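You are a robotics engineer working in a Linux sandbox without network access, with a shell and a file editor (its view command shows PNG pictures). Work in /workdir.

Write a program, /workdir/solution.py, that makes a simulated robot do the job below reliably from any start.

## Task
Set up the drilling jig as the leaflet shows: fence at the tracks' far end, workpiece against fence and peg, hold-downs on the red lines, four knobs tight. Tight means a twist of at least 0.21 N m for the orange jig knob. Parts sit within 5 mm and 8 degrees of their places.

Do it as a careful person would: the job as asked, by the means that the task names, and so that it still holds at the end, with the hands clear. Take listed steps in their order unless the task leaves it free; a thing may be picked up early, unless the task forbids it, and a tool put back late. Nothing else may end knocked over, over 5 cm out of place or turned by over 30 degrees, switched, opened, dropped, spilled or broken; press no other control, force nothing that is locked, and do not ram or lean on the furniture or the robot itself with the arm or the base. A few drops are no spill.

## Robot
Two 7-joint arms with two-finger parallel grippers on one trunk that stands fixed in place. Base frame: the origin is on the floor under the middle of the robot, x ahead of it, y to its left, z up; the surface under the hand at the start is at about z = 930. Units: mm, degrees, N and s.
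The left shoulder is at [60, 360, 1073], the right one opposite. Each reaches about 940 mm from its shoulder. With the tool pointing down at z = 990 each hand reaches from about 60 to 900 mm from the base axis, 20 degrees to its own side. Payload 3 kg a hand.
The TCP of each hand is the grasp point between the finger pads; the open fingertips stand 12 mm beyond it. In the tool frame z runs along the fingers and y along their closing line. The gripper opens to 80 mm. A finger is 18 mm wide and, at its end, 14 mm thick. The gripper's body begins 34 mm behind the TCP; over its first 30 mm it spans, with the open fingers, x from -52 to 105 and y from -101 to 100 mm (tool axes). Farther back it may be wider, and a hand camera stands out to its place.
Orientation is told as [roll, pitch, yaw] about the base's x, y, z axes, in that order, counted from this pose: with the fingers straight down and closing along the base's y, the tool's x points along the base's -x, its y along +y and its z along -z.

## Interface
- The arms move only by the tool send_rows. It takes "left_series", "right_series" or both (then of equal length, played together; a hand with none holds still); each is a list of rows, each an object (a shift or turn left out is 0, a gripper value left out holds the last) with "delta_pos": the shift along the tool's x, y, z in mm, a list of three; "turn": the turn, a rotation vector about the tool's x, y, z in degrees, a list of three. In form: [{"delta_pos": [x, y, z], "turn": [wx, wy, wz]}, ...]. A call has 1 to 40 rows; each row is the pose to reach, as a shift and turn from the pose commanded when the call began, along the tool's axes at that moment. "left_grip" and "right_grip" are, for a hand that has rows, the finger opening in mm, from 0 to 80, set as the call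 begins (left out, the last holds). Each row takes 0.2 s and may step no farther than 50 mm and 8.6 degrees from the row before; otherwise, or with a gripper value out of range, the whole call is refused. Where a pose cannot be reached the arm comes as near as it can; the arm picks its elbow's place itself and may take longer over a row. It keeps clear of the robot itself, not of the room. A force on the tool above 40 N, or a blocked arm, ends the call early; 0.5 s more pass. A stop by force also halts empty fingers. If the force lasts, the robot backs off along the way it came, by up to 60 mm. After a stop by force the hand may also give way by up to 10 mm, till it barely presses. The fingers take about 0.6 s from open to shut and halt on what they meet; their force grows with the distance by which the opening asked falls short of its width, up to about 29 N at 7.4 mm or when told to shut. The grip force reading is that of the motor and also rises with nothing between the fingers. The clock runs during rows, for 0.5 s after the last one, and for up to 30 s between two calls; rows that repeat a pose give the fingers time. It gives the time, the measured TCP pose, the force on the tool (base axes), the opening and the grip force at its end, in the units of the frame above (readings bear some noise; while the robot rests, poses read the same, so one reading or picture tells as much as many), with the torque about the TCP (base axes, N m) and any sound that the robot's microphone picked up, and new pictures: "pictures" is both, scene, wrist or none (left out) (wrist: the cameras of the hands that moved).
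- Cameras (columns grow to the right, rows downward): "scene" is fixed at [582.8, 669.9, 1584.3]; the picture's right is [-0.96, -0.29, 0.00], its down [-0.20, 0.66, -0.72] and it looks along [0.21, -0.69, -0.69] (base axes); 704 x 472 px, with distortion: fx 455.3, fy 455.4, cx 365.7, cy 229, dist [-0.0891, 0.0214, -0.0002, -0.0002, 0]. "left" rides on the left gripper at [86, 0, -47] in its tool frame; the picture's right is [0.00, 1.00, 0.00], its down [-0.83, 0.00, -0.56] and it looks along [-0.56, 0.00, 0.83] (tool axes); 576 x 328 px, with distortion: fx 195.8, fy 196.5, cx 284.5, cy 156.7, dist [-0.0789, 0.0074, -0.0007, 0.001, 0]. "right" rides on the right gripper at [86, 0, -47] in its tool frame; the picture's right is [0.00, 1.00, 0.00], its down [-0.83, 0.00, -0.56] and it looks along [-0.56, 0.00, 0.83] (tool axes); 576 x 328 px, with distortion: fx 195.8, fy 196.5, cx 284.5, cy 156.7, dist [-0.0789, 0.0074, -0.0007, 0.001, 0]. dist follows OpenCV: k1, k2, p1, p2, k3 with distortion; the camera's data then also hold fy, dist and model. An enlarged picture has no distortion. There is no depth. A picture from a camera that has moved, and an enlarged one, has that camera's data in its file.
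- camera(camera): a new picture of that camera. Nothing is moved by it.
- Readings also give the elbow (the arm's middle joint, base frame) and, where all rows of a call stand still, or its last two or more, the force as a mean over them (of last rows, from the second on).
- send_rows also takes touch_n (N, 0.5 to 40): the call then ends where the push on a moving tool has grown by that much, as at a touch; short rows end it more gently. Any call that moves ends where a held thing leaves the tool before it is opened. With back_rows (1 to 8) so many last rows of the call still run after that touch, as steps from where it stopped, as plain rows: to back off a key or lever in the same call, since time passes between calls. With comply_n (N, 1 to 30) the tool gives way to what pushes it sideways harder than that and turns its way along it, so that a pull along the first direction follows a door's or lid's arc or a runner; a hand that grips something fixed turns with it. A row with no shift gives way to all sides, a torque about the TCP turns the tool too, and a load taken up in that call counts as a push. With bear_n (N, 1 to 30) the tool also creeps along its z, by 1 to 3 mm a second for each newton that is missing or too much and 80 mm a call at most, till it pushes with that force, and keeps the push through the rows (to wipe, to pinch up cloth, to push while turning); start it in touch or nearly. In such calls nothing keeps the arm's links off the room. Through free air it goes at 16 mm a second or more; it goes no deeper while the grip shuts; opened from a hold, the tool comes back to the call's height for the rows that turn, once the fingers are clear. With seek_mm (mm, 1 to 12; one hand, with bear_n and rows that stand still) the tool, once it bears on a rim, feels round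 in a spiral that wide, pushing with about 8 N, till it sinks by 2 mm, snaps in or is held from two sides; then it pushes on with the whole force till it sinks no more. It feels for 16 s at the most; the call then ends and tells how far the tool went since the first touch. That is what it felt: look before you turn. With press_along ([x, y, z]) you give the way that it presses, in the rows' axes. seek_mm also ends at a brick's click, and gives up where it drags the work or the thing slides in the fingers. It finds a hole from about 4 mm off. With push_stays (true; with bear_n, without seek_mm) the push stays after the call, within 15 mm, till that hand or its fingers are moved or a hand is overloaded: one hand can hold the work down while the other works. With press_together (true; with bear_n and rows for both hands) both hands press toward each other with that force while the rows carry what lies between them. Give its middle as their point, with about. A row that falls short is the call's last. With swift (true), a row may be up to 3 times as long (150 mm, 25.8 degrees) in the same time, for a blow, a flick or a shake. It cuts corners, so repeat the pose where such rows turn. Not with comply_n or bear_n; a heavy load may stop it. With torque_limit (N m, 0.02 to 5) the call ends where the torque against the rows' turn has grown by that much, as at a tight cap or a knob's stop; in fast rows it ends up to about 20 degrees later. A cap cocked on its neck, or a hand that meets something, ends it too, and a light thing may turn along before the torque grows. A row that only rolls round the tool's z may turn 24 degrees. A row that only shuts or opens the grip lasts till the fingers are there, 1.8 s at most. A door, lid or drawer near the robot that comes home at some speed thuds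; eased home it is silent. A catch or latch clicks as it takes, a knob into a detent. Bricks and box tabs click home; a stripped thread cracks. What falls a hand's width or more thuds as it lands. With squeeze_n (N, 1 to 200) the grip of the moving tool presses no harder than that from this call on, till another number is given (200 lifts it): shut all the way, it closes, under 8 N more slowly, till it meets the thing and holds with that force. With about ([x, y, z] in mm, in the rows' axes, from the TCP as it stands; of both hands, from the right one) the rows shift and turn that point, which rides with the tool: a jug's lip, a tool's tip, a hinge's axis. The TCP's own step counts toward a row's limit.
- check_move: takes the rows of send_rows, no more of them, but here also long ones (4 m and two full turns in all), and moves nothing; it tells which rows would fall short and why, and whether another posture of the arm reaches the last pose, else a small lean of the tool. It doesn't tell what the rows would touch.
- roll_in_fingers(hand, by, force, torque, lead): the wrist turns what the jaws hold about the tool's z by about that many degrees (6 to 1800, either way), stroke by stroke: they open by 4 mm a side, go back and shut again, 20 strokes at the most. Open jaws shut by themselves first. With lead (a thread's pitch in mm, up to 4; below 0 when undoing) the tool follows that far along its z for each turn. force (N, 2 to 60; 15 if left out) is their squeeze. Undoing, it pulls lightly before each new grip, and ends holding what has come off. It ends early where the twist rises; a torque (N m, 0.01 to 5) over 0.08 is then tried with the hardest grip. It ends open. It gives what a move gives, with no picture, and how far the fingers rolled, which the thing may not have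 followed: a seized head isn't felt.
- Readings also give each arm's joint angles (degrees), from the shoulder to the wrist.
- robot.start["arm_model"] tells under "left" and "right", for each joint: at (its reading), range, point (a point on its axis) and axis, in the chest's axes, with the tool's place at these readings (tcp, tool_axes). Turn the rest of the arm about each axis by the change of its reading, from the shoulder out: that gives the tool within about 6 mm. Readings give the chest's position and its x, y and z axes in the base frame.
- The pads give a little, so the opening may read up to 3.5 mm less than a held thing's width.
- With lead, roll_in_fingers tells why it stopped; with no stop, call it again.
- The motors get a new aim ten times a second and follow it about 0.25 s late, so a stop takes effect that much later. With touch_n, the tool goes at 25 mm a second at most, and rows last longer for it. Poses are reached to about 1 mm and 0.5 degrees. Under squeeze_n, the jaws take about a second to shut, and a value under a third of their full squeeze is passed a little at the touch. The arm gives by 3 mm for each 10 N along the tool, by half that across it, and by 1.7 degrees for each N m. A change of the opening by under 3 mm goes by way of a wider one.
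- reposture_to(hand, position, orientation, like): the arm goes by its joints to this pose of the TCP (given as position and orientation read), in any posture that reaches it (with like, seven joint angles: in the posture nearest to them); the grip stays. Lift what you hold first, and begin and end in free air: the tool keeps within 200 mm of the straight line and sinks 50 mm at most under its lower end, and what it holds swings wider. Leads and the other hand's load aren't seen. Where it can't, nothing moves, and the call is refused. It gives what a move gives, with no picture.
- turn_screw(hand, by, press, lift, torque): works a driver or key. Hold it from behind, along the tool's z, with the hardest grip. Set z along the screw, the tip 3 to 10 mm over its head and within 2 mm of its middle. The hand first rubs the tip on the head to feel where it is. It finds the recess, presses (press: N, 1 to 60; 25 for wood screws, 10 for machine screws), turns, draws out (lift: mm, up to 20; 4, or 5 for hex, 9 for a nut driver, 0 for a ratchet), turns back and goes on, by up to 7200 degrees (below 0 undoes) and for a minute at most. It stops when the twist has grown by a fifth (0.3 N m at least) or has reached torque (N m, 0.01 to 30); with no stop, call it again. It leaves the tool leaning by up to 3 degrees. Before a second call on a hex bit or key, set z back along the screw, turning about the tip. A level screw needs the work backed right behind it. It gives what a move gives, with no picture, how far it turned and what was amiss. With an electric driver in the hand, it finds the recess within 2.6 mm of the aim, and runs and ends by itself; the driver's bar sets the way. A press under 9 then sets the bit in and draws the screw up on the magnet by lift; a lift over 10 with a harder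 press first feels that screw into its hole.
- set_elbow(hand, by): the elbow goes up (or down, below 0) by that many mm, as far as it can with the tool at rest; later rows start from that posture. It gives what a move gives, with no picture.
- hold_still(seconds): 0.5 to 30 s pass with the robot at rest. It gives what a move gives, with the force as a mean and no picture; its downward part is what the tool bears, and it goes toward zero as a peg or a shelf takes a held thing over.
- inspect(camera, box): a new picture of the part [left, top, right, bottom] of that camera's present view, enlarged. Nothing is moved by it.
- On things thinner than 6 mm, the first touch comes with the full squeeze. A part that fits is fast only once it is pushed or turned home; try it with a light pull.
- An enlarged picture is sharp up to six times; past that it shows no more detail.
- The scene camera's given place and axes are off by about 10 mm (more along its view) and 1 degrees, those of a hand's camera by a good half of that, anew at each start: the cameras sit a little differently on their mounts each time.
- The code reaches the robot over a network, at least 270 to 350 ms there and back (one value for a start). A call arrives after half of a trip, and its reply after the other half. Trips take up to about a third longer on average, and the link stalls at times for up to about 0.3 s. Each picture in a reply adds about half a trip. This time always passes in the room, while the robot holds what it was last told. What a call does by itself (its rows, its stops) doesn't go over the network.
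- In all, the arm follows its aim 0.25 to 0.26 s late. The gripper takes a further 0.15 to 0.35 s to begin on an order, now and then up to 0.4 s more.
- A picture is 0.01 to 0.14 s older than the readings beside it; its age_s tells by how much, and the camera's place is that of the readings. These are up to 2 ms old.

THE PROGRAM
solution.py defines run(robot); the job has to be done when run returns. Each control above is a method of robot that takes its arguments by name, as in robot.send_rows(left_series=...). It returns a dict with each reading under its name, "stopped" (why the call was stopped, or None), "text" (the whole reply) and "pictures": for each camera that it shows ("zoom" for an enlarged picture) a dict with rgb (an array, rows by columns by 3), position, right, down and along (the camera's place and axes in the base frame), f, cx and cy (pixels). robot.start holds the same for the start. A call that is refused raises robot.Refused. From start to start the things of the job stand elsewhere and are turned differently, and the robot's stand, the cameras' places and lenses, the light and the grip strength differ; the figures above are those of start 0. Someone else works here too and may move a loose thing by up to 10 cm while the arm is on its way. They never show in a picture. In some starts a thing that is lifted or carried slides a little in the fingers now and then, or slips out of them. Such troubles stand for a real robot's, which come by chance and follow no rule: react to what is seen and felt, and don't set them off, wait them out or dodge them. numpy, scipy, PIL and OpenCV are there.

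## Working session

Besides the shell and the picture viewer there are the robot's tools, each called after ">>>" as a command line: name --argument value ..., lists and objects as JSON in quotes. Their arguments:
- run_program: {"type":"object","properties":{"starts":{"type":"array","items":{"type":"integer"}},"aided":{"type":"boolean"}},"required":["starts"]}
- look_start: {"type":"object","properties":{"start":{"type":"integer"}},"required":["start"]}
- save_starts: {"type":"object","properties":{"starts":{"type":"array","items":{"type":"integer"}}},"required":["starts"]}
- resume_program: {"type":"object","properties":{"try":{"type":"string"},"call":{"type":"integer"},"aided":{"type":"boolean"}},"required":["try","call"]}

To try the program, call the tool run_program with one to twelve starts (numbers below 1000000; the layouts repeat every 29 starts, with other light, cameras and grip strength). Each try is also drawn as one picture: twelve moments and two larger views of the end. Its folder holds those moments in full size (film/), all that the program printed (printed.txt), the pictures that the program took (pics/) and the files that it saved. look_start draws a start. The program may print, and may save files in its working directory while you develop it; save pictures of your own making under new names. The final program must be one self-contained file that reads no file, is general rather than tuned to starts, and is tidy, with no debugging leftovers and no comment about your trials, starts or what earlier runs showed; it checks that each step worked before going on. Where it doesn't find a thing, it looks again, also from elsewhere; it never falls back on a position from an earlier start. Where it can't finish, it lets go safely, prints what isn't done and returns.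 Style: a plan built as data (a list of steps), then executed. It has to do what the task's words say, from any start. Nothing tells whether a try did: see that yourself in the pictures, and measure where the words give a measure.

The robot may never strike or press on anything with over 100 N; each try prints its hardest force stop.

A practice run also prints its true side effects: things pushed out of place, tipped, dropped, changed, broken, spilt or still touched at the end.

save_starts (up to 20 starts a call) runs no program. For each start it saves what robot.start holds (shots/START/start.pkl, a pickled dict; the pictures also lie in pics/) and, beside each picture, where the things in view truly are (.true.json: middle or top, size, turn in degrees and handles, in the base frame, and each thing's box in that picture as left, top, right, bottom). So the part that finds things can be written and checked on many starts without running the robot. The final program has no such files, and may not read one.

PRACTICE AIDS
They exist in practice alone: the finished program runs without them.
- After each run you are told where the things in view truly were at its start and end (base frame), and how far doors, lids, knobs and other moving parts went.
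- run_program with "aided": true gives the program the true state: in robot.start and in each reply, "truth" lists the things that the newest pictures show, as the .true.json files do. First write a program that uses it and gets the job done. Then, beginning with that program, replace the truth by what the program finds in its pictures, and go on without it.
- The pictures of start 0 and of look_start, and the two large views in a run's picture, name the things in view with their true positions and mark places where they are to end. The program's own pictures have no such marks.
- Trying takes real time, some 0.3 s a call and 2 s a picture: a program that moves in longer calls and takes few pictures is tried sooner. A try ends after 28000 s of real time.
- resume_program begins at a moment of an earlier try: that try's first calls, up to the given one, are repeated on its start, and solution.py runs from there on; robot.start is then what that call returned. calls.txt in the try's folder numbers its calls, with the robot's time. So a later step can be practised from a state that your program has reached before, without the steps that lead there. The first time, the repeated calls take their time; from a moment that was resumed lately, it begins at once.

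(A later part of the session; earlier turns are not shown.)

```bash
cd /workdir && cat src/f_cell.py src/g_plan.py
```

```text
# ---------------------------------------------------------------- knowing where things are

# Hand places in the table's frame for the left hand, mirrored for the right: x, y, z, twist, lean.
CALIBRATION_STATIONS = [((-110, -70, 112, 0, 0, 0), [(30, -100, 0), (-80, -100, 0), (-80, 100, 0)]),
                        ((-90, 130, 112, 0, 0, 0), [(30, 100, 0), (-80, 100, 0)]),
                        ((-30, 150, 110, -95, 0, 0), [(50, 90, 0), (-80, 100, 0)]),
                        ((40, 10, 122, -185, 22, 0), [(50, 90, 0), (50, -100, 0)])]
SURVEY_STATIONS = [[(-1, (40, 30, 140, -180, 25, 0)), (-1, (60, 290, 150, -180, 25, 0)), (-1, (-130, 290, 150, -180, 25, 0)),
                    (1, (-190, 30, 150, -180, 25, 0)), (1, (-130, 290, 150, -180, 25, 0)), (1, (60, 290, 150, -180, 25, 0))],
                   [(side, (x, y, 125, -165, 25, 0)) for side in (1, -1)
                    for x, y in ((90, 90), (90, 220), (60, 400), (-60, 450), (-60, 240), (-190, 430), (-200, 170), (-70, 60))]]


@dataclass(eq=False)
class Thing:
    kind: str
    pose: np.ndarray
    views: list     # pictures that show it where it lies
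    score: float

    @property
    def shape(self):
        return KINDS[self.kind].shape

    @property
    def middle(self):
        return apply(self.pose, self.shape.middle[None])[0]


class Cell:
    """The two hands and what is known of the table and the parts."""

    def __init__(self, robot):
        self.hands = {1: Hand(robot, 'left', 1), -1: Hand(robot, 'right', -1)}
        self.table = self.sighted = shift(730, 0, 930 - BENCH)      # as last measured, and as last seen whole
        self.refusal, self.calibrated, self.table_drawn = robot.Refused, False, False
        self.base = self.board = self.last_lost = self.last_grip = None
        self.failed_grips = []
        self.things, self.fitted = [], {}       # fitted: the thing in the jig for each step's name
        self.anchor_board()

    def anchor_board(self):
        self.board = (board_shape(), self.table)
        self.base = Ground(self.table[2, 3] + BENCH, [self.board, *bounds(self.table)]).grown(0)

    def loose(self, *kinds):
        return [thing for thing in self.things if thing.kind in kinds and thing not in self.fitted.values()]

    def missing(self, kind):
        return KINDS[kind].count - sum(thing.kind == kind for thing in self.things)

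    def wanted(self, kind):
        """How many of a kind are missing, or were seen so poorly that they may be something else."""
        return self.missing(kind) + sum(thing.score < FOUND + .08 for thing in self.loose(kind))

    def on_table(self, thing, apron=0):
        """Whether a thing lies on the table, or up to apron mm in front of it."""
        x, y, _ = apply(inverse(self.table), thing.middle[None])[0]
        return -120 - apron < x < 120 and abs(y) < 150 + apron / 5

    def forget(self, thing):
        self.last_lost = thing.middle
        self.things = [other for other in self.things if other is not thing]
        self.fitted = {name: other for name, other in self.fitted.items() if other is not thing}

    def parts(self, without=None):
        """Shapes and poses of the things that are not in a hand."""
        away = [without, *(hand.load for hand in self.hands.values())]
        return [(thing.shape, thing.pose) for thing in self.things if thing not in away]

    def pieces(self, without=None, near=None):
        """The table and the parts, or only those near a point."""
        parts = self.parts(without)
        if near is not None:
            parts = [(shape, pose) for shape, pose in parts
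                     if np.linalg.norm(apply(pose, shape.edges[::9, 0]) - near, axis=1).min() < 130]
        return [(TABLE, self.table), *parts]

    def ground(self, without=None):
        return Ground(self.base, self.pieces(without))

    def wariness(self, hand, tools):
        """What tool poses cost for being like grips that went wrong in this step, or by the same hand."""
        costs = np.zeros(tools.shape[:-2])
        for tool in (tool for failed, tool in self.failed_grips if failed is hand):
            apart = np.linalg.norm(apply(tools, FINGERS[::12]) - apply(tool, FINGERS[::12]), axis=-1).mean(-1)
            costs += 3 + 8 * np.exp(-(apart / 12) ** 2)
        return costs

    def park(self, hand):
        if not hand.parked:
            hand.travel(self.ground(), hand.rest)

    def go(self, hand, goal, gap=None):
        """Bring a hand to a pose, the other one out of the way first."""
        self.park(self.hands[-hand.side])
        hand.travel(self.ground(), goal, gap)

    def visit(self, side, station):
        hand = self.hands[side]
        self.go(hand, hand.within_reach(self.table @ tool_pose(np.multiply(station, (1, side, 1, side, 1, side)))), WIDE_OPEN)
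        return hand

    # ---- the table

    def move_table(self, pose):
        """Note a new pose of the table, and of what is on it."""
        for thing in self.fitted.values():
            thing.pose, thing.views = pose @ inverse(self.table) @ thing.pose, []
        self.table = pose

    def fit_table(self, view, pose):
        """The table's pose near a given one, and its score. Few edges cross the tracks, so it is tried at several places along them."""
        fits = [fit([view], TABLE, pose @ shift(along * X), (2, 2, .01, .01, .01, .5), (6, 4, 3, 2, 1.2, 1, 1), self.parts())
                for along in span(10, 5)]
        return max(fits, key=lambda result: result[1] - .002 * distance(result[0], pose)[0])

    def find_table(self):
        """Search for the table: the first time from where the hands are, later from over its near edge."""
        poses = [self.table @ turn(yaw * Z) for yaw in span(24, 4)]
        stations = [None] * (not self.calibrated) + [(-160, 40, 145, -175, 25, 0), (-190, 40, 155, 0, 0, 0)]
        for station, side in itertools.product(stations, self.hands):
            view = (self.visit(side, station) if station else self.hands[side]).look()
            spread = (30, 30, .01, .01, .01, 5) if self.calibrated else (30, 30, 20, 1, 1, 5)
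            fits = [fit([view], TABLE, pose, spread, (12, 8, 6, 4, 3, 2))
                    for _, pose in search(view, TABLE, poses, grid(span(160, 6), span(200, 6), [0]), 6)[:2]]
            if self.calibrated:
                fits = [self.fit_table(view, pose) for pose in (self.table, *(pose for pose, _ in fits))]
            pose, score = max(fits, key=lambda result: result[1], default=(None, 0))
            if score > FOUND:
                self.sighted = shift(*pose[:2, 3], self.table[2, 3]) @ turn(heading(pose[:, 0]) * Z)
                return self.move_table(self.sighted)
        raise Trouble('the table is not in sight')

    def calibrate_cameras(self):
        """Find the table, feel how high it is, and look at it from several sides with each hand."""
        self.find_table()
        self.anchor_board()
        self.table[2, 3] = self.feel_table(self.hands[1])
        for side, hand in self.hands.items():
            wide, close, hues = [], [], []
            for station, marks in CALIBRATION_STATIONS:
                wide.append(self.visit(side, station).look())
                pixels = wide[-1].project(apply(self.table, grid(span(80, 20), span(60, 20), [0])))[0]
                hues.append(sample(wide[-1].colour, pixels[wide[-1].shows(pixels)])[:, 1:])
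                close += [hand.look(point, 110) for point in apply(self.table, np.array(marks) * (1, side, 1))]
            hand.cast = np.median(np.concatenate(hues), 0)
            self.table, scores = calibrate(wide + close, calibrate_roughly(wide, self.table))
            if np.median(scores) < FOUND:
                raise Trouble(f"the {hand.name} camera's pictures of the table do not agree")
        self.anchor_board()
        self.sighted, self.calibrated = self.table, True

    def feel_table(self, hand):
        over = self.table @ tool_pose((-50, 0, 22, 0, 0, 0))
        self.go(hand, over, 0)
        if not hand.slide(shift(-25 * Z) @ over, 1, touch_n=3):
            raise Trouble('the table is not where it was seen')
        return hand.at[2, 3] - 12.3

    def refit_table(self, view):
        """The table stands free, so it is measured again before it is relied on.

        Edges of parts can pass for those that cross the tracks, so a shift that way needs a look at its near edge.
        """
        pose, score = self.fit_table(view, self.table)
        if score > FOUND / 2 and abs(difference(self.sighted, pose)[0]) < 2:
            self.move_table(pose)
        else:
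            self.find_table()

    # ---- the parts

    def survey(self, kinds=KINDS, near=None):
        """Look round the bench for parts, first near a point; where some are still missing, again from closer."""
        for thorough, stations in enumerate(SURVEY_STATIONS):
            if near is not None:
                x, y, _ = apply(inverse(self.table), near[None])[0]
                stations = sorted(stations, key=lambda s: np.hypot(s[1][0] + 40 - x, s[0] * s[1][1] - y))
            for side, station in stations:
                if not any(self.wanted(kind) for kind in kinds) and (thorough or near is not None or not kinds):
                    return
                self.scan(self.visit(side, station), kinds)

    def scan(self, hand, kinds):
        """Enlarge each patch of a part's colour that isn't known yet, and try the part's outline on it."""
        wide, eye = hand.look(), place_of(hand.at @ hand.mount)
        for kind in (kind for kind in KINDS if kind in kinds):
            size, ground = KINDS[kind].size, self.ground()
            places = blobs(wide, kind, [(MARKINGS, self.table), (wide.gripper, wide.tool), *self.parts()], ground)
            places = [place for place in places if unit(eye - place)[2] > .64 and on_bench(apply(inverse(self.table), place[None])[0])]
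            for place in places[:self.wanted(kind) + 3]:
                if any(shape.depth(apply(inverse(pose), place[None]))[0] > -3 for shape, pose in self.parts()):
                    continue
                view = hand.look(place, size + 40)
                pose, score = locate(kind, [view], place, 10 + size / 5, ground, self.pieces(near=place))
                if score > FOUND:
                    self.enter(Thing(kind, pose, [view], score * view.outline(KINDS[kind].shape, pose).share))

    def enter(self, new):
        """Add a thing; of two in one place, and of too many, the worst seen one goes."""
        self.things.append(new)
        rivals = [thing for thing in self.loose(*KINDS)
                  if np.linalg.norm(thing.middle - new.middle) < 10 + (thing.kind == new.kind) * KINDS[new.kind].size / 8]
        if len(rivals) > 1 or self.missing(new.kind) < 0:
            self.forget(min(rivals if len(rivals) > 1 else self.loose(new.kind), key=lambda thing: thing.score))

    def vantage(self, hand, ground, point, range_, near):
        """The cost and the tool pose of a good look at a point, with little turning from the pose near."""
        tools = []
        for twist, lean in grid(span(180, 30), (0, 15, 30)):
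            tool = turn((hand.settings(near)[3] + twist) * Z) @ DOWN @ turn(lean * Y)
            tools.append(hand.within_reach(shift(point - place_of(tool @ hand.mount @ shift(range_ * Z))) @ tool))
        lifts = np.maximum(12 - hand.headroom(ground, np.array(tools), WIDE_OPEN), 0)
        tools = np.array([shift(lift * Z) @ tool for lift, tool in zip(lifts, tools)])
        cameras = tools @ hand.mount
        sights = place_of(cameras) - point
        slant, aside = (np.degrees(np.arccos(np.clip(dot(unit(sights), axis), -1, 1))) for axis in (Z, -cameras[:, :3, 2]))
        blocked = (ground.above(point + sights[:, None] * np.linspace(.1, .6, 26)[:, None], 2) < 0).any(1)
        turns = np.array([abs(hand.settings(tool)[3] - hand.settings(near)[3]) for tool in tools])
        costs = hand.strain(shift(-Z) @ tools) + turns / 40 + 15 * blocked + np.linalg.norm(sights, axis=1) / 15
        costs += (slant / 28) ** 3 + np.maximum(12 - slant, 0) / 4 + (aside / 20) ** 2 + 1000 * (tools[:, 2, 3] > CEILING)
        return costs.min(), tools[costs.argmin()]

    def view_of(self, point, size, thing=None, hand=None, near=None):
        """Go and take an enlarged picture of a point, with the named hand if it can."""
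        ground, options = self.ground(thing), []
        for each in self.hands.values():
            cost, tool = self.vantage(each, ground, point, max(140, size * .55), each.aim if near is None else near)
            options.append((cost + 4 * each.parked - 20 * (each is hand), tool, each))
        _, tool, hand = min(options, key=lambda option: option[0])
        self.go(hand, hand.within_reach(tool), WIDE_OPEN)
        return hand.look(point, size)

    def relocate(self, thing, hand=None, near=None):
        """Measure a loose thing from nearby, and again if it has moved; if it is gone, forget it and look round."""
        kind, size = thing.kind, KINDS[thing.kind].size
        for _ in range(3):
            before = thing.middle
            view = self.view_of(before, size + 30, thing, hand, near)
            place = (before, 8 + size / 10, self.ground(thing), self.pieces(thing, before))
            pose, score = locate(kind, [view], *place)
            if score < FOUND:
                self.forget(thing)
                self.scan(view.hand, [kind])
                return False
            if thing.views:
                joint, agreed = locate(kind, [view, thing.views[0]], *place)
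                pose = joint if agreed > .8 * score else pose
            if kind == 'fence':
                pose = self.find_ends(view, pose, place[3])
            thing.pose, thing.views, thing.score = pose, [view], score
            if np.linalg.norm(thing.middle - before) < 8:
                break
            thing.views = []
        return True

    def find_ends(self, view, pose, others):
        """The fence's long edges don't tell where it lies along them; its ends and holes do."""
        shape = KINDS['fence'].shape
        _, pose = search(view, shape, [pose], np.outer(span(120, 3), pose[:3, 1]), 3, others)[0]
        ends = [view.hand.look(point, 100) for point in apply(pose, grid([0], (-105, 105), [25]))]
        return fit(ends, shape, pose, RESTING, (4, 3, 2, 1.2, .8, .7), others)[0]

    def confirm(self, thing, hand):
        """A last look from just above a thing, before the fingers go down."""
        view, others = hand.look(thing.middle, KINDS[thing.kind].size + 15), self.pieces(thing, thing.middle)
        (pose, _), (_, score) = (fit(views, thing.shape, thing.pose, RESTING / (3, 3, 1, 1, 1, 3), (4, 3, 2, 1.2, .8, .7), others)
                                 for views in ([view, *thing.views], [view]))
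        if score < .7 * FOUND:
            raise Trouble(f'the {thing.kind} has been moved')
        thing.pose = pose @ turn(-difference(thing.pose, pose)[5] * (thing.kind == 'peg') * Z)

    def measure(self, thing, reach=12):
        """Measure a thing in the jig, and the table with it, from a second side if need be; False if it isn't there."""
        top = apply(thing.pose, thing.shape.corners)[:, 2].max()
        point, near = np.r_[thing.middle[:2], max(top - 10, thing.middle[2])], None
        for _ in range(2):
            view = self.view_of(point, KINDS[thing.kind].size + reach, thing, near=near)
            self.refit_table(view.hand.look(point, 220))
            others = self.pieces(thing, point)
            poses = [turn(yaw * Z, place_of(thing.pose)) @ thing.pose for yaw in span(30, 10)]
            starts = search(view, thing.shape, poses, grid(span(reach, 1.5), span(6, 1.5), [0]), 1.5, others)
            fits = [fit([view], thing.shape, pose, RESTING / (2, 2, 1, 1, 1, 2), (3, 2, 1.2, .8, .7, .7), others)
                    for pose in (thing.pose, *(pose for _, pose in starts[:2]))]
            pose, score = max(fits, key=lambda result: result[1])
            thing.score = score * coloured(view, thing.kind, pose)
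            if thing.score > FOUND:
                thing.pose, thing.views = pose, [view]
                return True
            near = turn(150 * Z, place_of(view.tool)) @ view.tool
        return False

    def check_load(self, hand):
        """Look at how the thing sits in the fingers. It counts as slid or swung only if that fits clearly better."""
        thing, pose = hand.load, hand.at @ hand.held
        closing, frame = hand.at[:3, 1], hand.at.copy()
        frame[:3, 2] = unit(pose[:3, 2] - closing * (pose[:3, 2] @ closing) + .01 * frame[:3, 2])
        frame[:3, 0] = np.cross(closing, frame[:3, 2])
        view = hand.look(apply(pose, thing.shape.middle[None])[0], KINDS[thing.kind].size + 25)
        spin, reaches = 10 if thing.kind == 'bolt' else .1, (6, 4, 3, 2, 1.2, .8, .7, .7)
        firm, score = fit([view], thing.shape, pose, (.15, .15, .15, .15, .3, spin), reaches[3:], frame=frame)
        options = [(score, firm if thing.kind == 'bolt' else pose)]
        for swing, play, doubt in [(0, .5, .2)] + [(swing, 3, .23) for swing in (0, 4, -4, 10, -10)]:
            start = turn(swing * closing, place_of(frame)) @ pose
            slid, score = fit([view], thing.shape, start, (4, .3, 4, .3, play, spin), reaches, frame=frame)
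            options.append((score - doubt, slid))
        hand.held = inverse(hand.at) @ max(options, key=lambda option: option[0])[1]


# ---------------------------------------------------------------- choosing grips

PLAY, LEAST_PLAY = 12, 7    # how much wider than a part the fingers open
HOVER = 30                  # how high over a grip the hand waits
REGRIP = 12                 # what it costs to set a part down for a new grip
# Where on the pad a part is pinched (tool x, z), and what that costs.
MIDDLE, END, CORNERS = [(0, 3, 0)], [(0, 7, 1.5)], [(5, 8.5, 4), (-5, 8.5, 4)]


def pinches(points, closings, width, spots, cost=0., final=True):
    """Rows of tool pose, width, cost and fitness for the jig, for every pitch about each closing line."""
    rows = []
    for point, closing in itertools.product(points, closings):
        across = X if closing[2] else np.cross(closing, Z)
        frame = shift(point)
        frame[:3, :3] = np.c_[across, closing, np.cross(across, closing)]
        rows += [(frame @ turn(pitch * Y) @ shift(-x, 0, -z), width, cost + extra, final)
                 for pitch in range(0, 360, 10) for x, z, extra in spots]
    return rows


def spokes(step, first=0):
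    return [turn(angle * Z)[:3, 0] for angle in range(first, 360, step)]


class Handling:
    """How a kind of part can be held, and how it can rest between two grips."""

    def __init__(self, kind, rests, rows, steepest=1):
        self.shape, self.rests = KINDS[kind].shape, [turn(np.array(rest, float)) for rest in rests]
        rows = [row for row in rows if row[0][2, 2] <= steepest and self.clears(*row[:2])]
        self.tools, self.widths, self.costs, self.final = map(np.array, zip(*rows))

    def clears(self, tool, width):
        """Whether nothing but the pads would touch the part."""
        return (gripper_shape(width + 2).depth(apply(inverse(tool), self.shape.edges[:, 0])).max() < -.7
                and self.shape.depth(apply(tool, BODY)).max() < -4)

    def efforts(self, hands, ground, poses, rise=HOVER, play=LEAST_PLAY):
        """The cost of each grip with each hand, for the part at each pose and rise mm over it."""
        tools = np.array(poses)[:, None] @ self.tools
        return np.stack([np.maximum(hand.costs(ground, tools, self.widths + play), hand.strain(shift(rise * Z) @ tools))
                         for hand in hands], 1)

    def stages(self, table, ground):
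        """Free places to rest a part on: the table's front, and its very edge, where the hand can lean farther."""
        poses, costs = [], []
        for rest, yaw, (inset, y, cost) in itertools.product(self.rests, range(0, 360, 30), ((35, 0, 0), (4, 40, 3), (4, -40, 3))):
            pose = turn(yaw * Z) @ rest
            low, high = (bound(apply(pose, self.shape.corners), 0) for bound in (np.min, np.max))
            pose = table @ shift(TRACK_ENTRY + inset - low[0], y - (low[1] + high[1]) / 2, -low[2]) @ pose
            if ground.above(apply(pose, self.shape.edges[:, 0]), 6).min() > -1:
                poses.append(pose)
                costs.append(cost)
        return poses, np.array(costs)

    def lay_bys(self, board, ground, near, clear_of):
        """Poses in which the part rests in the clear beside the table, near one point and well away from another."""
        reach = np.linalg.norm(self.shape.corners - self.shape.middle, axis=1).max()
        spots = apply(board, grid(range(-150, 70, 15), [y for y in range(-480, 481, 15) if abs(y) > 220], [0]))
        spots = spots[np.linalg.norm(spots - clear_of, axis=1) > 160]
        spots[:, 2] -= ground.above(spots)
        near_by = grid(span(reach + 20, 5), span(reach + 20, 5), [0])
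        heights, ranges = ground.above(spots[:, None] + near_by), np.linalg.norm(near_by, axis=1)
        clear = (heights[:, ranges < reach].max(1) < 1) & (heights[:, ranges < reach + 20].min(1) > -1)
        spots = sorted(spots[clear], key=lambda spot: np.linalg.norm(spot - near))
        poses = [turn(yaw * Z) @ rest @ shift(-self.shape.middle) for rest in self.rests for yaw in range(0, 360, 30)]
        return [shift(spot - apply(pose, self.shape.corners)[:, 2].min() * Z) @ pose for spot in spots[:12:4] for pose in poses]


@functools.cache
def handling(kind):
    if kind == 'peg':
        return Handling(kind, [0 * Z, 90 * Y], pinches([9 * Z, 36 * Z], spokes(30), 16, MIDDLE + END + CORNERS))
    if kind == 'bolt':
        return Handling(kind, [0 * Z, 98 * X, 101 * Y],
                        pinches([36 * Z], spokes(30), 7.8, MIDDLE) + pinches([29 * Z], spokes(30), 7.8, MIDDLE + END, .5)
                        + pinches([23 * Z], spokes(30), 7.8, END + CORNERS, 1), steepest=.2)
    if kind == 'knob':
        return Handling(kind, [0 * Z, 180 * X, 90 * Y],
                        pinches([15.5 * Z], spokes(60), 30.8, MIDDLE + END)
                        + pinches([12.5 * Z], spokes(60), 30.8, END + CORNERS, 1, False)
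                        + pinches([12.5 * Z], spokes(60, 30), 34.7, MIDDLE + END + CORNERS, 2, False)
                        + pinches([11 * Z], (Z, -Z), 21.9, MIDDLE + END, 3, False))
    if kind == 'hold':
        return Handling(kind, [16 * Y, -90 * Y, 90 * X, -90 * X, 180 * X],
                        [row for x in (-24, -10, 4, 18, 32) for row in pinches([(x, 0, 25.8)], (Y, -Y), 24, MIDDLE + END, abs(x) / 20)]
                        + pinches(grid((-24, 4, 32), [0], [28]), (Y, -Y), 24, END, 4)
                        + pinches(grid((-26, -4, 14, 32), [0], [23]), (Y, -Y), 24, END + CORNERS, 2, False)
                        + pinches([(-26, 0, 12)], (Y, -Y), 24, MIDDLE + END, 2, False)
                        + pinches(grid((0, 14, 28), [0], [25.8]), (Z, -Z), 11.9, MIDDLE + END + CORNERS, 1, False))
    width, height, reach = dict(fence=(50, 22, 60), work=(56, 13, 40))[kind]
    return Handling(kind, [0 * Z], [row for y in span(reach, 10) for row in
                                    pinches([(0, y, height)], (X, -X), width, MIDDLE + END, (y / 25) ** 2)], steepest=-.7)


@dataclass
class Move:
    """One hand takes a thing with one grip and brings it to a goal, in the jig or on the way there."""
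    cost: float
    hand: Hand
    grip: np.ndarray
    width: float
    start: np.ndarray
    goal: np.ndarray
    final: bool


def squared_up(thing):
    """The pose that a thing takes as the fingers close: a hold-down that leans sideways rights itself."""
    roll = (np.degrees(np.arctan2(*thing.pose[2, 1:3])) + 45) % 90 - 45
    if thing.kind != 'hold' or abs(roll) < 8 or abs(thing.pose[2, 0]) > .7:
        return thing.pose
    return thing.pose @ turn(-roll * X, about=(0, 0, 25.8))


def taking_cost(cell, thing, ground, offset=0 * Z):
    """The cost of the easiest grip on a thing, were it shifted by offset."""
    grips = handling(thing.kind)
    return (grips.efforts(cell.hands.values(), ground, [shift(offset) @ squared_up(thing)]) + grips.costs).min()


def moves(cell, thing, seats, regrips):
    """First moves toward one of the seats, the cheapest whole way first.

    seats gives, for the ground, the poses that would do and their efforts.
    What has to right itself in the fingers may stay askew there, so it is set down first.
    """
    grips, hands, ground = handling(thing.kind), list(cell.hands.values()), cell.ground(thing)
    start = squared_up(thing)
    taking = grips.efforts(hands, ground, [start])[0] + grips.costs + [cell.wariness(hand, start @ grips.tools) for hand in hands]
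    goals, ahead = seats(ground)
    count, askew = len(goals), start is not thing.pose
    stages, extra = grips.stages(cell.table, ground) if regrips and (askew or (taking + ahead).min() > REGRIP + 2) else ([], [])
    if stages:
        resting = grips.efforts(hands, ground, stages)
        for _ in range(regrips):
            onward = (resting + grips.costs + ahead.min(0)).min((1, 2)) + REGRIP + extra
            ahead = np.r_[ahead[:count], resting + onward[:, None, None]]
        ahead[:count] += 5 * REGRIP * askew
    totals, options = taking + ahead.min(0), []
    for hand, grip in zip(*np.unravel_index(np.argsort(totals, axis=None)[:30], totals.shape)):
        goal = ahead[:, hand, grip].argmin()
        options.append(Move(totals[hand, grip], hands[hand], grips.tools[grip], grips.widths[grip], start,
                            [*goals, *stages][goal], goal < count))
    return [move for move in options if np.isfinite(move.cost)]


def first_possible(cell, options):
    """The first of the moves that the robot itself finds plain going, else the cheapest."""
    if not options:
        raise Trouble('no hand gets at it')
    for move in options[:12]:
        cell.park(cell.hands[-move.hand.side])
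        if move.hand.can_visit(move.start @ move.grip, move.goal @ move.grip):
            return move
    return options[0]
```

```bash
cd /workdir && cat src/h_skills.py src/j_run.py
```

```text
# ---------------------------------------------------------------- taking, setting down and pushing

# Where to try next if a part stands on a rim: along the pads, and along their closing line.
NUDGES = [(0, 0), (1.2, 0), (-1.2, 0), (0, 0), (0, 1.2), (0, -1.2), (2.4, 0), (-2.4, 0),
          (1.6, 1.6), (-1.6, -1.6), (1.6, -1.6), (-1.6, 1.6)]


def opening(ground, tool, width):
    """How far the fingers open round a part: less where there is little room."""
    gaps = width + np.linspace(PLAY, LEAST_PLAY, 4)
    return gaps[np.r_[np.isfinite(ground.crowding(np.array([tool] * 3), gaps[:3] + 2)), True].argmax()]


def close_on(hand, tool, width):
    """Lower the open fingers round something and shut them."""
    gap = hand.gap
    if not hand.slide(tool, 4, touch_n=5):
        hand.settle(tool, 1)
    elif distance(hand.at, tool)[0] > 3.2:
        raise Trouble('the fingers met something on the way down')
    hand.set_fingers(0)
    if abs(hand.gap + 1 - width) > 3.2:
        hand.set_fingers(gap)
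        raise Trouble('the fingers did not find the part')


def pick(cell, thing, move):
    hand, tool = cell.last_grip = move.hand, move.start @ move.grip
    cell.go(hand, shift(HOVER * Z) @ tool, opening(cell.ground(thing), tool, move.width))
    cell.confirm(thing, hand)
    close_on(hand, squared_up(thing) @ move.grip, move.width)
    x, _, z, _, pitch, _ = difference(hand.at, squared_up(thing) @ move.grip)
    hand.source = hand.at
    hand.load, hand.held = thing, shift(x, 0, z) @ turn(pitch * Y) @ inverse(move.grip)


def comes_up(hand, touch=9):
    """Lift the load a little; False if something holds it."""
    return not hand.slide(shift(6 * Z) @ hand.aim, 1.5, touch_n=touch)


def release(cell, hand):
    gap = opening(cell.ground(), hand.at, hand.gap + 1)
    hand.load.pose, hand.load.views = hand.at @ hand.held, []
    hand.load = None
    hand.set_fingers(gap)


def line_up(cell, hand, goal, nudge=(0, 0)):
    """Bring the load to a pose in free air, allowing for how it now sits in the fingers."""
    above = shift(8 * Z) @ goal @ inverse(hand.held)
    if (distance(hand.aim, above) > (20, 12)).any():
        cell.go(hand, hand.within_reach(above))
    cell.check_load(hand)
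    tool = goal @ inverse(hand.held)
    tool = shift(nudge[0] * np.cross(tool[:3, 1], Z) + nudge[1] * tool[:3, 1]) @ tool
    if not np.isfinite(cell.ground().crowding(tool[None], np.array([hand.gap]))[0] + hand.strain(shift(-5 * Z) @ tool)):
        raise Trouble(f'the {hand.load.kind} has slid too far in the fingers')
    if hand.slide(tool, 4, touch_n=8):
        raise Trouble(f'something is in the way of the {hand.load.kind}')
    hand.settle(tool)


def lower(hand, depth, touch):
    """Feel the load down by up to depth mm and a little more; gives how much of the depth is left."""
    start = hand.at[2, 3]
    hand.slide(shift(-(depth + 3) * Z) @ hand.aim, 1 if depth < 30 else 1.25, touch_n=touch)
    return hand.at[2, 3] - start + depth


def set_down(cell, hand, goal):
    line_up(cell, hand, shift(9 * Z) @ goal)
    lower(hand, 9, 2.5)
    release(cell, hand)


def put_back(cell, hand):
    """Set the load down where it was taken from; if it is held fast, let go of it."""
    if comes_up(hand):
        tool = squared_up(hand.load) @ inverse(hand.held)
        if not np.isfinite(hand.costs(cell.ground(), tool[None], hand.gap + LEAST_PLAY)[0]):
            tool = hand.source
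        cell.go(hand, hand.within_reach(shift(15 * Z) @ tool))
        lower(hand, 13, 2.5)
    release(cell, hand)


def take(cell, thing, seats, regrips, guess):
    """Look closely at a thing from where a guessed move would take it, then plan again and grip it; gives the move."""
    cell.last_grip = guess.hand, guess.start @ guess.grip
    if not cell.relocate(thing, *cell.last_grip):
        raise Trouble(f'the {thing.kind} is no longer where it lay')
    move = first_possible(cell, moves(cell, thing, seats, regrips))
    pick(cell, thing, move)
    return move


def set_aside(cell, thing, clear_of):
    """Put a loose thing down beside the table, away from a point; False if there is no way to."""
    grips = handling(thing.kind)
    poses = grips.lay_bys(cell.board[1], cell.ground(thing), thing.middle, clear_of)

    def seats(ground):
        return poses, grips.efforts(cell.hands.values(), ground, poses) + lean_of(np.array(poses))[:, None, None] / 20

    for guess in moves(cell, thing, seats, 0)[:1] if poses else []:
        move = take(cell, thing, seats, 0, guess)
        if not comes_up(move.hand):
            raise Trouble(f'the {thing.kind} does not come up')
        set_down(cell, move.hand, move.goal)
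        return True
    return False


def slip_over(cell, hand, goal, rise, touch):
    """Lower the load into or over its place, feeling round if it stands on a rim."""
    gripped = hand.held
    for tried, nudge in enumerate(NUDGES):
        hand.held = gripped
        line_up(cell, hand, shift(rise * Z) @ goal, nudge)
        left = lower(hand, rise, touch)
        if left < (5 if tried else 2.5):
            return
        hand.slide(shift((rise - left + 2) * Z) @ hand.aim, 4)
    raise Trouble(f'the {hand.load.kind} does not go down into its place')


def pusher(cell, thing, point, way, travel, twists=range(0, 360, 90)):
    """The hand and the pose in which its shut fingertips meet a thing over a point at its foot; None without room."""
    ground, aside, top = cell.ground(thing), np.cross(Z, way), apply(thing.pose, thing.shape.corners)[:, 2].max()
    tools, rises = [], []
    for twist, forward, sideways, rise in grid(twists, (0, 10, 20, 30, 40), span(30, 15), (2.6, 7, 12)):
        tool = turn(sideways * way - forward * aside) @ turn((heading(way) + twist) * Z) @ DOWN
        tool[2, 3] = point[2] + rise - apply(tool, FINGERS)[:, 2].min()
        tips = apply(tool, FINGERS)
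        tips = tips[tips[:, 2] < top]
        if len(tips):
            lead = tips[tips @ way > (tips @ way).max() - 1.5]
            tools.append(shift((point - lead.mean(0) + way / 2) * (1, 1, 0)) @ tool)
            rises.append(lead[:, 2].min() - point[2])
    tools, options = np.array(tools), []
    path = np.array([shift(along * way) @ tools for along in np.linspace(-9, travel + 2, 6)])
    for hand in cell.hands.values():
        costs = hand.costs(ground, path, 0).max(0) + hand.costs(cell.ground(), path[0], 0) / 4 + np.array(rises) / 3
        options.append((costs.min() + 2 * hand.parked, hand, tools[costs.argmin()]))
    cost, hand, tool = min(options, key=lambda option: option[0])
    return (hand, tool) if np.isfinite(cost) else None


def push(cell, thing, point, way, travel, to_stop=False, twists=range(0, 360, 90), force=8):
    """Push a thing by travel mm, or a little farther to a stop; True if it was felt to stop."""
    hand, tool = pusher(cell, thing, point, way, travel, twists) or (None, None)
    if hand is None:
        raise Trouble(f'there is no room to push the {thing.kind}')
    start = shift(-9 * way) @ tool
    cell.go(hand, hand.within_reach(shift(12 * Z) @ start), 0)
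    if hand.slide(start, 3, touch_n=4):
        raise Trouble('the fingers met something on the way down')
    hand.settle(start, 1.2)
    stopped = (hand.slide(shift((travel - 4) * way) @ tool, 4, touch_n=force)
               or hand.slide(shift((travel + 3 * to_stop) * way) @ tool, .5, touch_n=3 if to_stop else force - 2))
    thing.pose, thing.views = shift(max((place_of(hand.at) - place_of(tool)) @ way, 0) * way) @ thing.pose, []
    hand.slide(shift(4 * (Z - way)) @ hand.aim, 3)
    return stopped


def make_room(cell, thing):
    """Push a thing that the fingers can't get round to where they best can, or tip it over; False if there is no way."""
    ground = cell.ground(thing)
    points = apply(thing.pose, thing.shape.edges[:, 0])
    middle, along = points.mean(0), heading(np.linalg.svd((points - points.mean(0))[:, :2], full_matrices=False)[2][0])
    block = thing.kind in ('fence', 'work')
    on_edge = block and abs(thing.pose[2, 2]) < .5
    angles = np.add.outer([along] if block else [along, heading(cell.table[:, 0])], range(0, 360, 90)).ravel()
    height = points[:, 2].max() - 12 if on_edge else points[:, 2].min()
    options, now = [], taking_cost(cell, thing, ground)
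    for travel, angle in grid([35], angles[1::2]) if on_edge else grid((30, 45, 70, 100, 140, 180), angles):
        way, aside = turn(angle * Z)[:3, :2].T
        back = ((points - middle) @ way)[abs((points - middle) @ aside) < 10].min()
        point = np.r_[(middle + back * way)[:2], height]
        free = ground.above(points + np.linspace(4, travel, 12)[:, None, None] * way, -1).min() > -2
        cost = 0 if on_edge else max(taking_cost(cell, thing, ground, part * way) for part in (travel - 8, travel))
        if free and cost < now - 1 and pusher(cell, thing, point, way, travel):
            options.append((cost + travel / 40, point, way, travel))
    if options:
        push(cell, thing, *min(options, key=lambda option: option[0])[1:], force=22)
    return bool(options)


# ---------------------------------------------------------------- turning

def wind(hand, axis, degrees, step, lead=0, **options):
    """Turn the hand clockwise round an upright axis, sinking by lead mm a turn; True if a torque ended it."""
    angles = np.linspace(0, degrees, int(np.ceil(abs(degrees) / step)) + 1)
    poses = [shift(-lead * angle / 360 * Z) @ turn(-angle * Z, axis) @ hand.aim for angle in angles]
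    return hand.follow(poses, swift=step > 8, **options)


class Strokes:
    """A hand on a knob. It turns the knob any distance by taking new grips within the stroke that the arm allows."""
    WIDTH = 30.8
    OPEN = WIDTH + PLAY

    def __init__(self, hand, knob, seat, tool, stroke, into):
        self.hand, self.knob, self.seat, self.stroke = hand, knob, seat, stroke
        self.start = heading(tool[:, 1]) + into
        angles = np.r_[0:-into:-15, -into:stroke - into + 1:15]
        if not hand.can_follow([turn(-angle * Z, place_of(knob.pose)) @ tool for angle in angles]):
            raise Trouble(f'the {hand.name} hand cannot turn the knob from there')
        close_on(hand, tool, self.WIDTH)

    @property
    def angle(self):
        """How far into its stroke the hand is."""
        return (self.start - heading(self.hand.aim[:, 1]) + 45) % 360 - 45

    def turn(self, degrees, step=17, **options):
        """Turn the knob clockwise, step degrees a row; True if a torque ended it."""
        hand, knob, way = self.hand, self.knob, np.sign(degrees)
        while way * degrees > 1:
            spent = way * (self.stroke * (way > 0) - self.angle) < 5
            if spent:
                wind(hand, place_of(knob.pose), -way * self.stroke, 24, gap=self.OPEN)
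            before, lead = self.angle, PITCH * (way < 0 or knob.pose[2, 3] > self.seat)
            stopped = wind(hand, place_of(knob.pose), np.clip(degrees, -before, self.stroke - before), step, lead,
                           gap=0 if spent else None, **options)
            turned = self.angle - before
            knob.pose = shift(-lead * turned / 360 * Z) @ knob.pose @ turn(-turned * Z)
            degrees -= turned
            if hand.gap < self.WIDTH - 5:
                raise Trouble('the knob is not between the fingers')
            if stopped:
                return True
        return False

    def draw(self, offset):
        """Slide the knob, with its bolt and what that carries, as far as it goes freely."""
        before = place_of(self.hand.aim)
        self.hand.slide(shift(offset) @ self.hand.aim, .5, touch_n=4)
        self.knob.pose = shift((place_of(self.hand.aim) - before) * (1, 1, 0)) @ self.knob.pose


# ---------------------------------------------------------------- the plan

@dataclass
class Step:
    name: str
    job: type
    kind: str
    place: tuple        # the part's foot in the table's frame
    yaw: float = 0
    over: tuple = ()    # the bolts that it goes over
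    against: str = ''


PLAN = [
    Step('parts behind the table', ClearJob, 'table', (0, 0, 0)),
    Step('stop peg', PegJob, 'peg', (*PEG_HOLE, -PEG_DEPTH)),
    Step('left fence bolt', BoltJob, 'bolt', (FAR_END, TRACK_Y, TRACK_FLOOR)),
    Step('right fence bolt', BoltJob, 'bolt', (FAR_END, -TRACK_Y, TRACK_FLOOR)),
    Step('table within reach', TableJob, 'table', (-50, 0, 0), against='stop peg'),
    Step('parts still behind the table', ClearJob, 'table', (0, 0, 0)),
    Step('fence', FenceJob, 'fence', (FAR_END, 0, 0), over=('left fence bolt', 'right fence bolt')),
    Step('right fence knob', KnobJob, 'knob', (FAR_END, -TRACK_Y, CLAMP_HEIGHT), over=('right fence bolt',)),
    Step('left fence knob', KnobJob, 'knob', (FAR_END, TRACK_Y, CLAMP_HEIGHT), over=('left fence bolt',)),
    Step('table back in its place', TableJob, 'table', (0, 0, 0), against='stop peg'),
    Step('left clamp bolt', BoltJob, 'bolt', (RED_LINE, TRACK_Y, TRACK_FLOOR)),
    Step('right clamp bolt', BoltJob, 'bolt', (RED_LINE, -TRACK_Y, TRACK_FLOOR)),
    Step('workpiece', WorkJob, 'work', (32.5, .3, 0), against='fence'),
    Step('left hold-down', HoldDownJob, 'hold', (RED_LINE, TRACK_Y, 0), -90, over=('left clamp bolt',)),
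    Step('right hold-down', HoldDownJob, 'hold', (RED_LINE, -TRACK_Y, 0), 90, over=('right clamp bolt',)),
    Step('right clamp knob', KnobJob, 'knob', (RED_LINE, -TRACK_Y, CLAMP_HEIGHT), over=('right clamp bolt',)),
    Step('left clamp knob', KnobJob, 'knob', (RED_LINE, TRACK_Y, CLAMP_HEIGHT), over=('left clamp bolt',))]
ATTEMPTS = 10


def empty_hands(cell):
    for hand in cell.hands.values():
        if hand.load and hand.gap > 3:
            try:
                put_back(cell, hand)
            except Trouble as trouble:
                print(f'putting back: {trouble}')
        if hand.load:
            hand.load.pose = shift((place_of(hand.source) + place_of(hand.at)) / 2)
            cell.forget(hand.load)
            hand.load = None


def park(cell):
    for hand in cell.hands.values():
        hand.travel(cell.ground(), hand.rest)


def recover(cell, thorough):
    """Empty the hands and look for what has gone missing; if that didn't help, start the arms and the table afresh."""
    empty_hands(cell)
    if thorough:
        park(cell)
        for hand in cell.hands.values():
            hand.swing(cell.ground(), hand.rest)
        cell.find_table()
    cell.survey([kind for kind in KINDS if cell.wanted(kind)], cell.last_lost)


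def persist(cell, name, action):
    """Do something till it works."""
    cell.failed_grips.clear()
    for attempt in range(ATTEMPTS):
        cell.last_grip = None
        try:
            if attempt and cell.calibrated:
                recover(cell, attempt % 2 == 0)
            return action()
        except (Trouble, cell.refusal) as trouble:
            print(f'{name}: {trouble}')
            if cell.last_grip:
                cell.failed_grips.append(cell.last_grip)
    raise Trouble(f'{name} failed {ATTEMPTS} times')


def run(robot):
    cell, undone = Cell(robot), list(PLAN)
    try:
        persist(cell, 'calibration', cell.calibrate_cameras)
        persist(cell, 'survey', cell.survey)
        while undone:
            persist(cell, undone[0].name, undone[0].job(cell, undone[0]).do)
            undone.pop(0)
    except Trouble as trouble:
        print(f'giving up: {trouble}')
    for tidy in (empty_hands, park):
        try:
            tidy(cell)
        except (Trouble, robot.Refused) as trouble:
            print(f'at the end: {trouble}')
    print('not done: ' + ', '.join(step.name for step in undone) if undone else 'the jig is set up')
```

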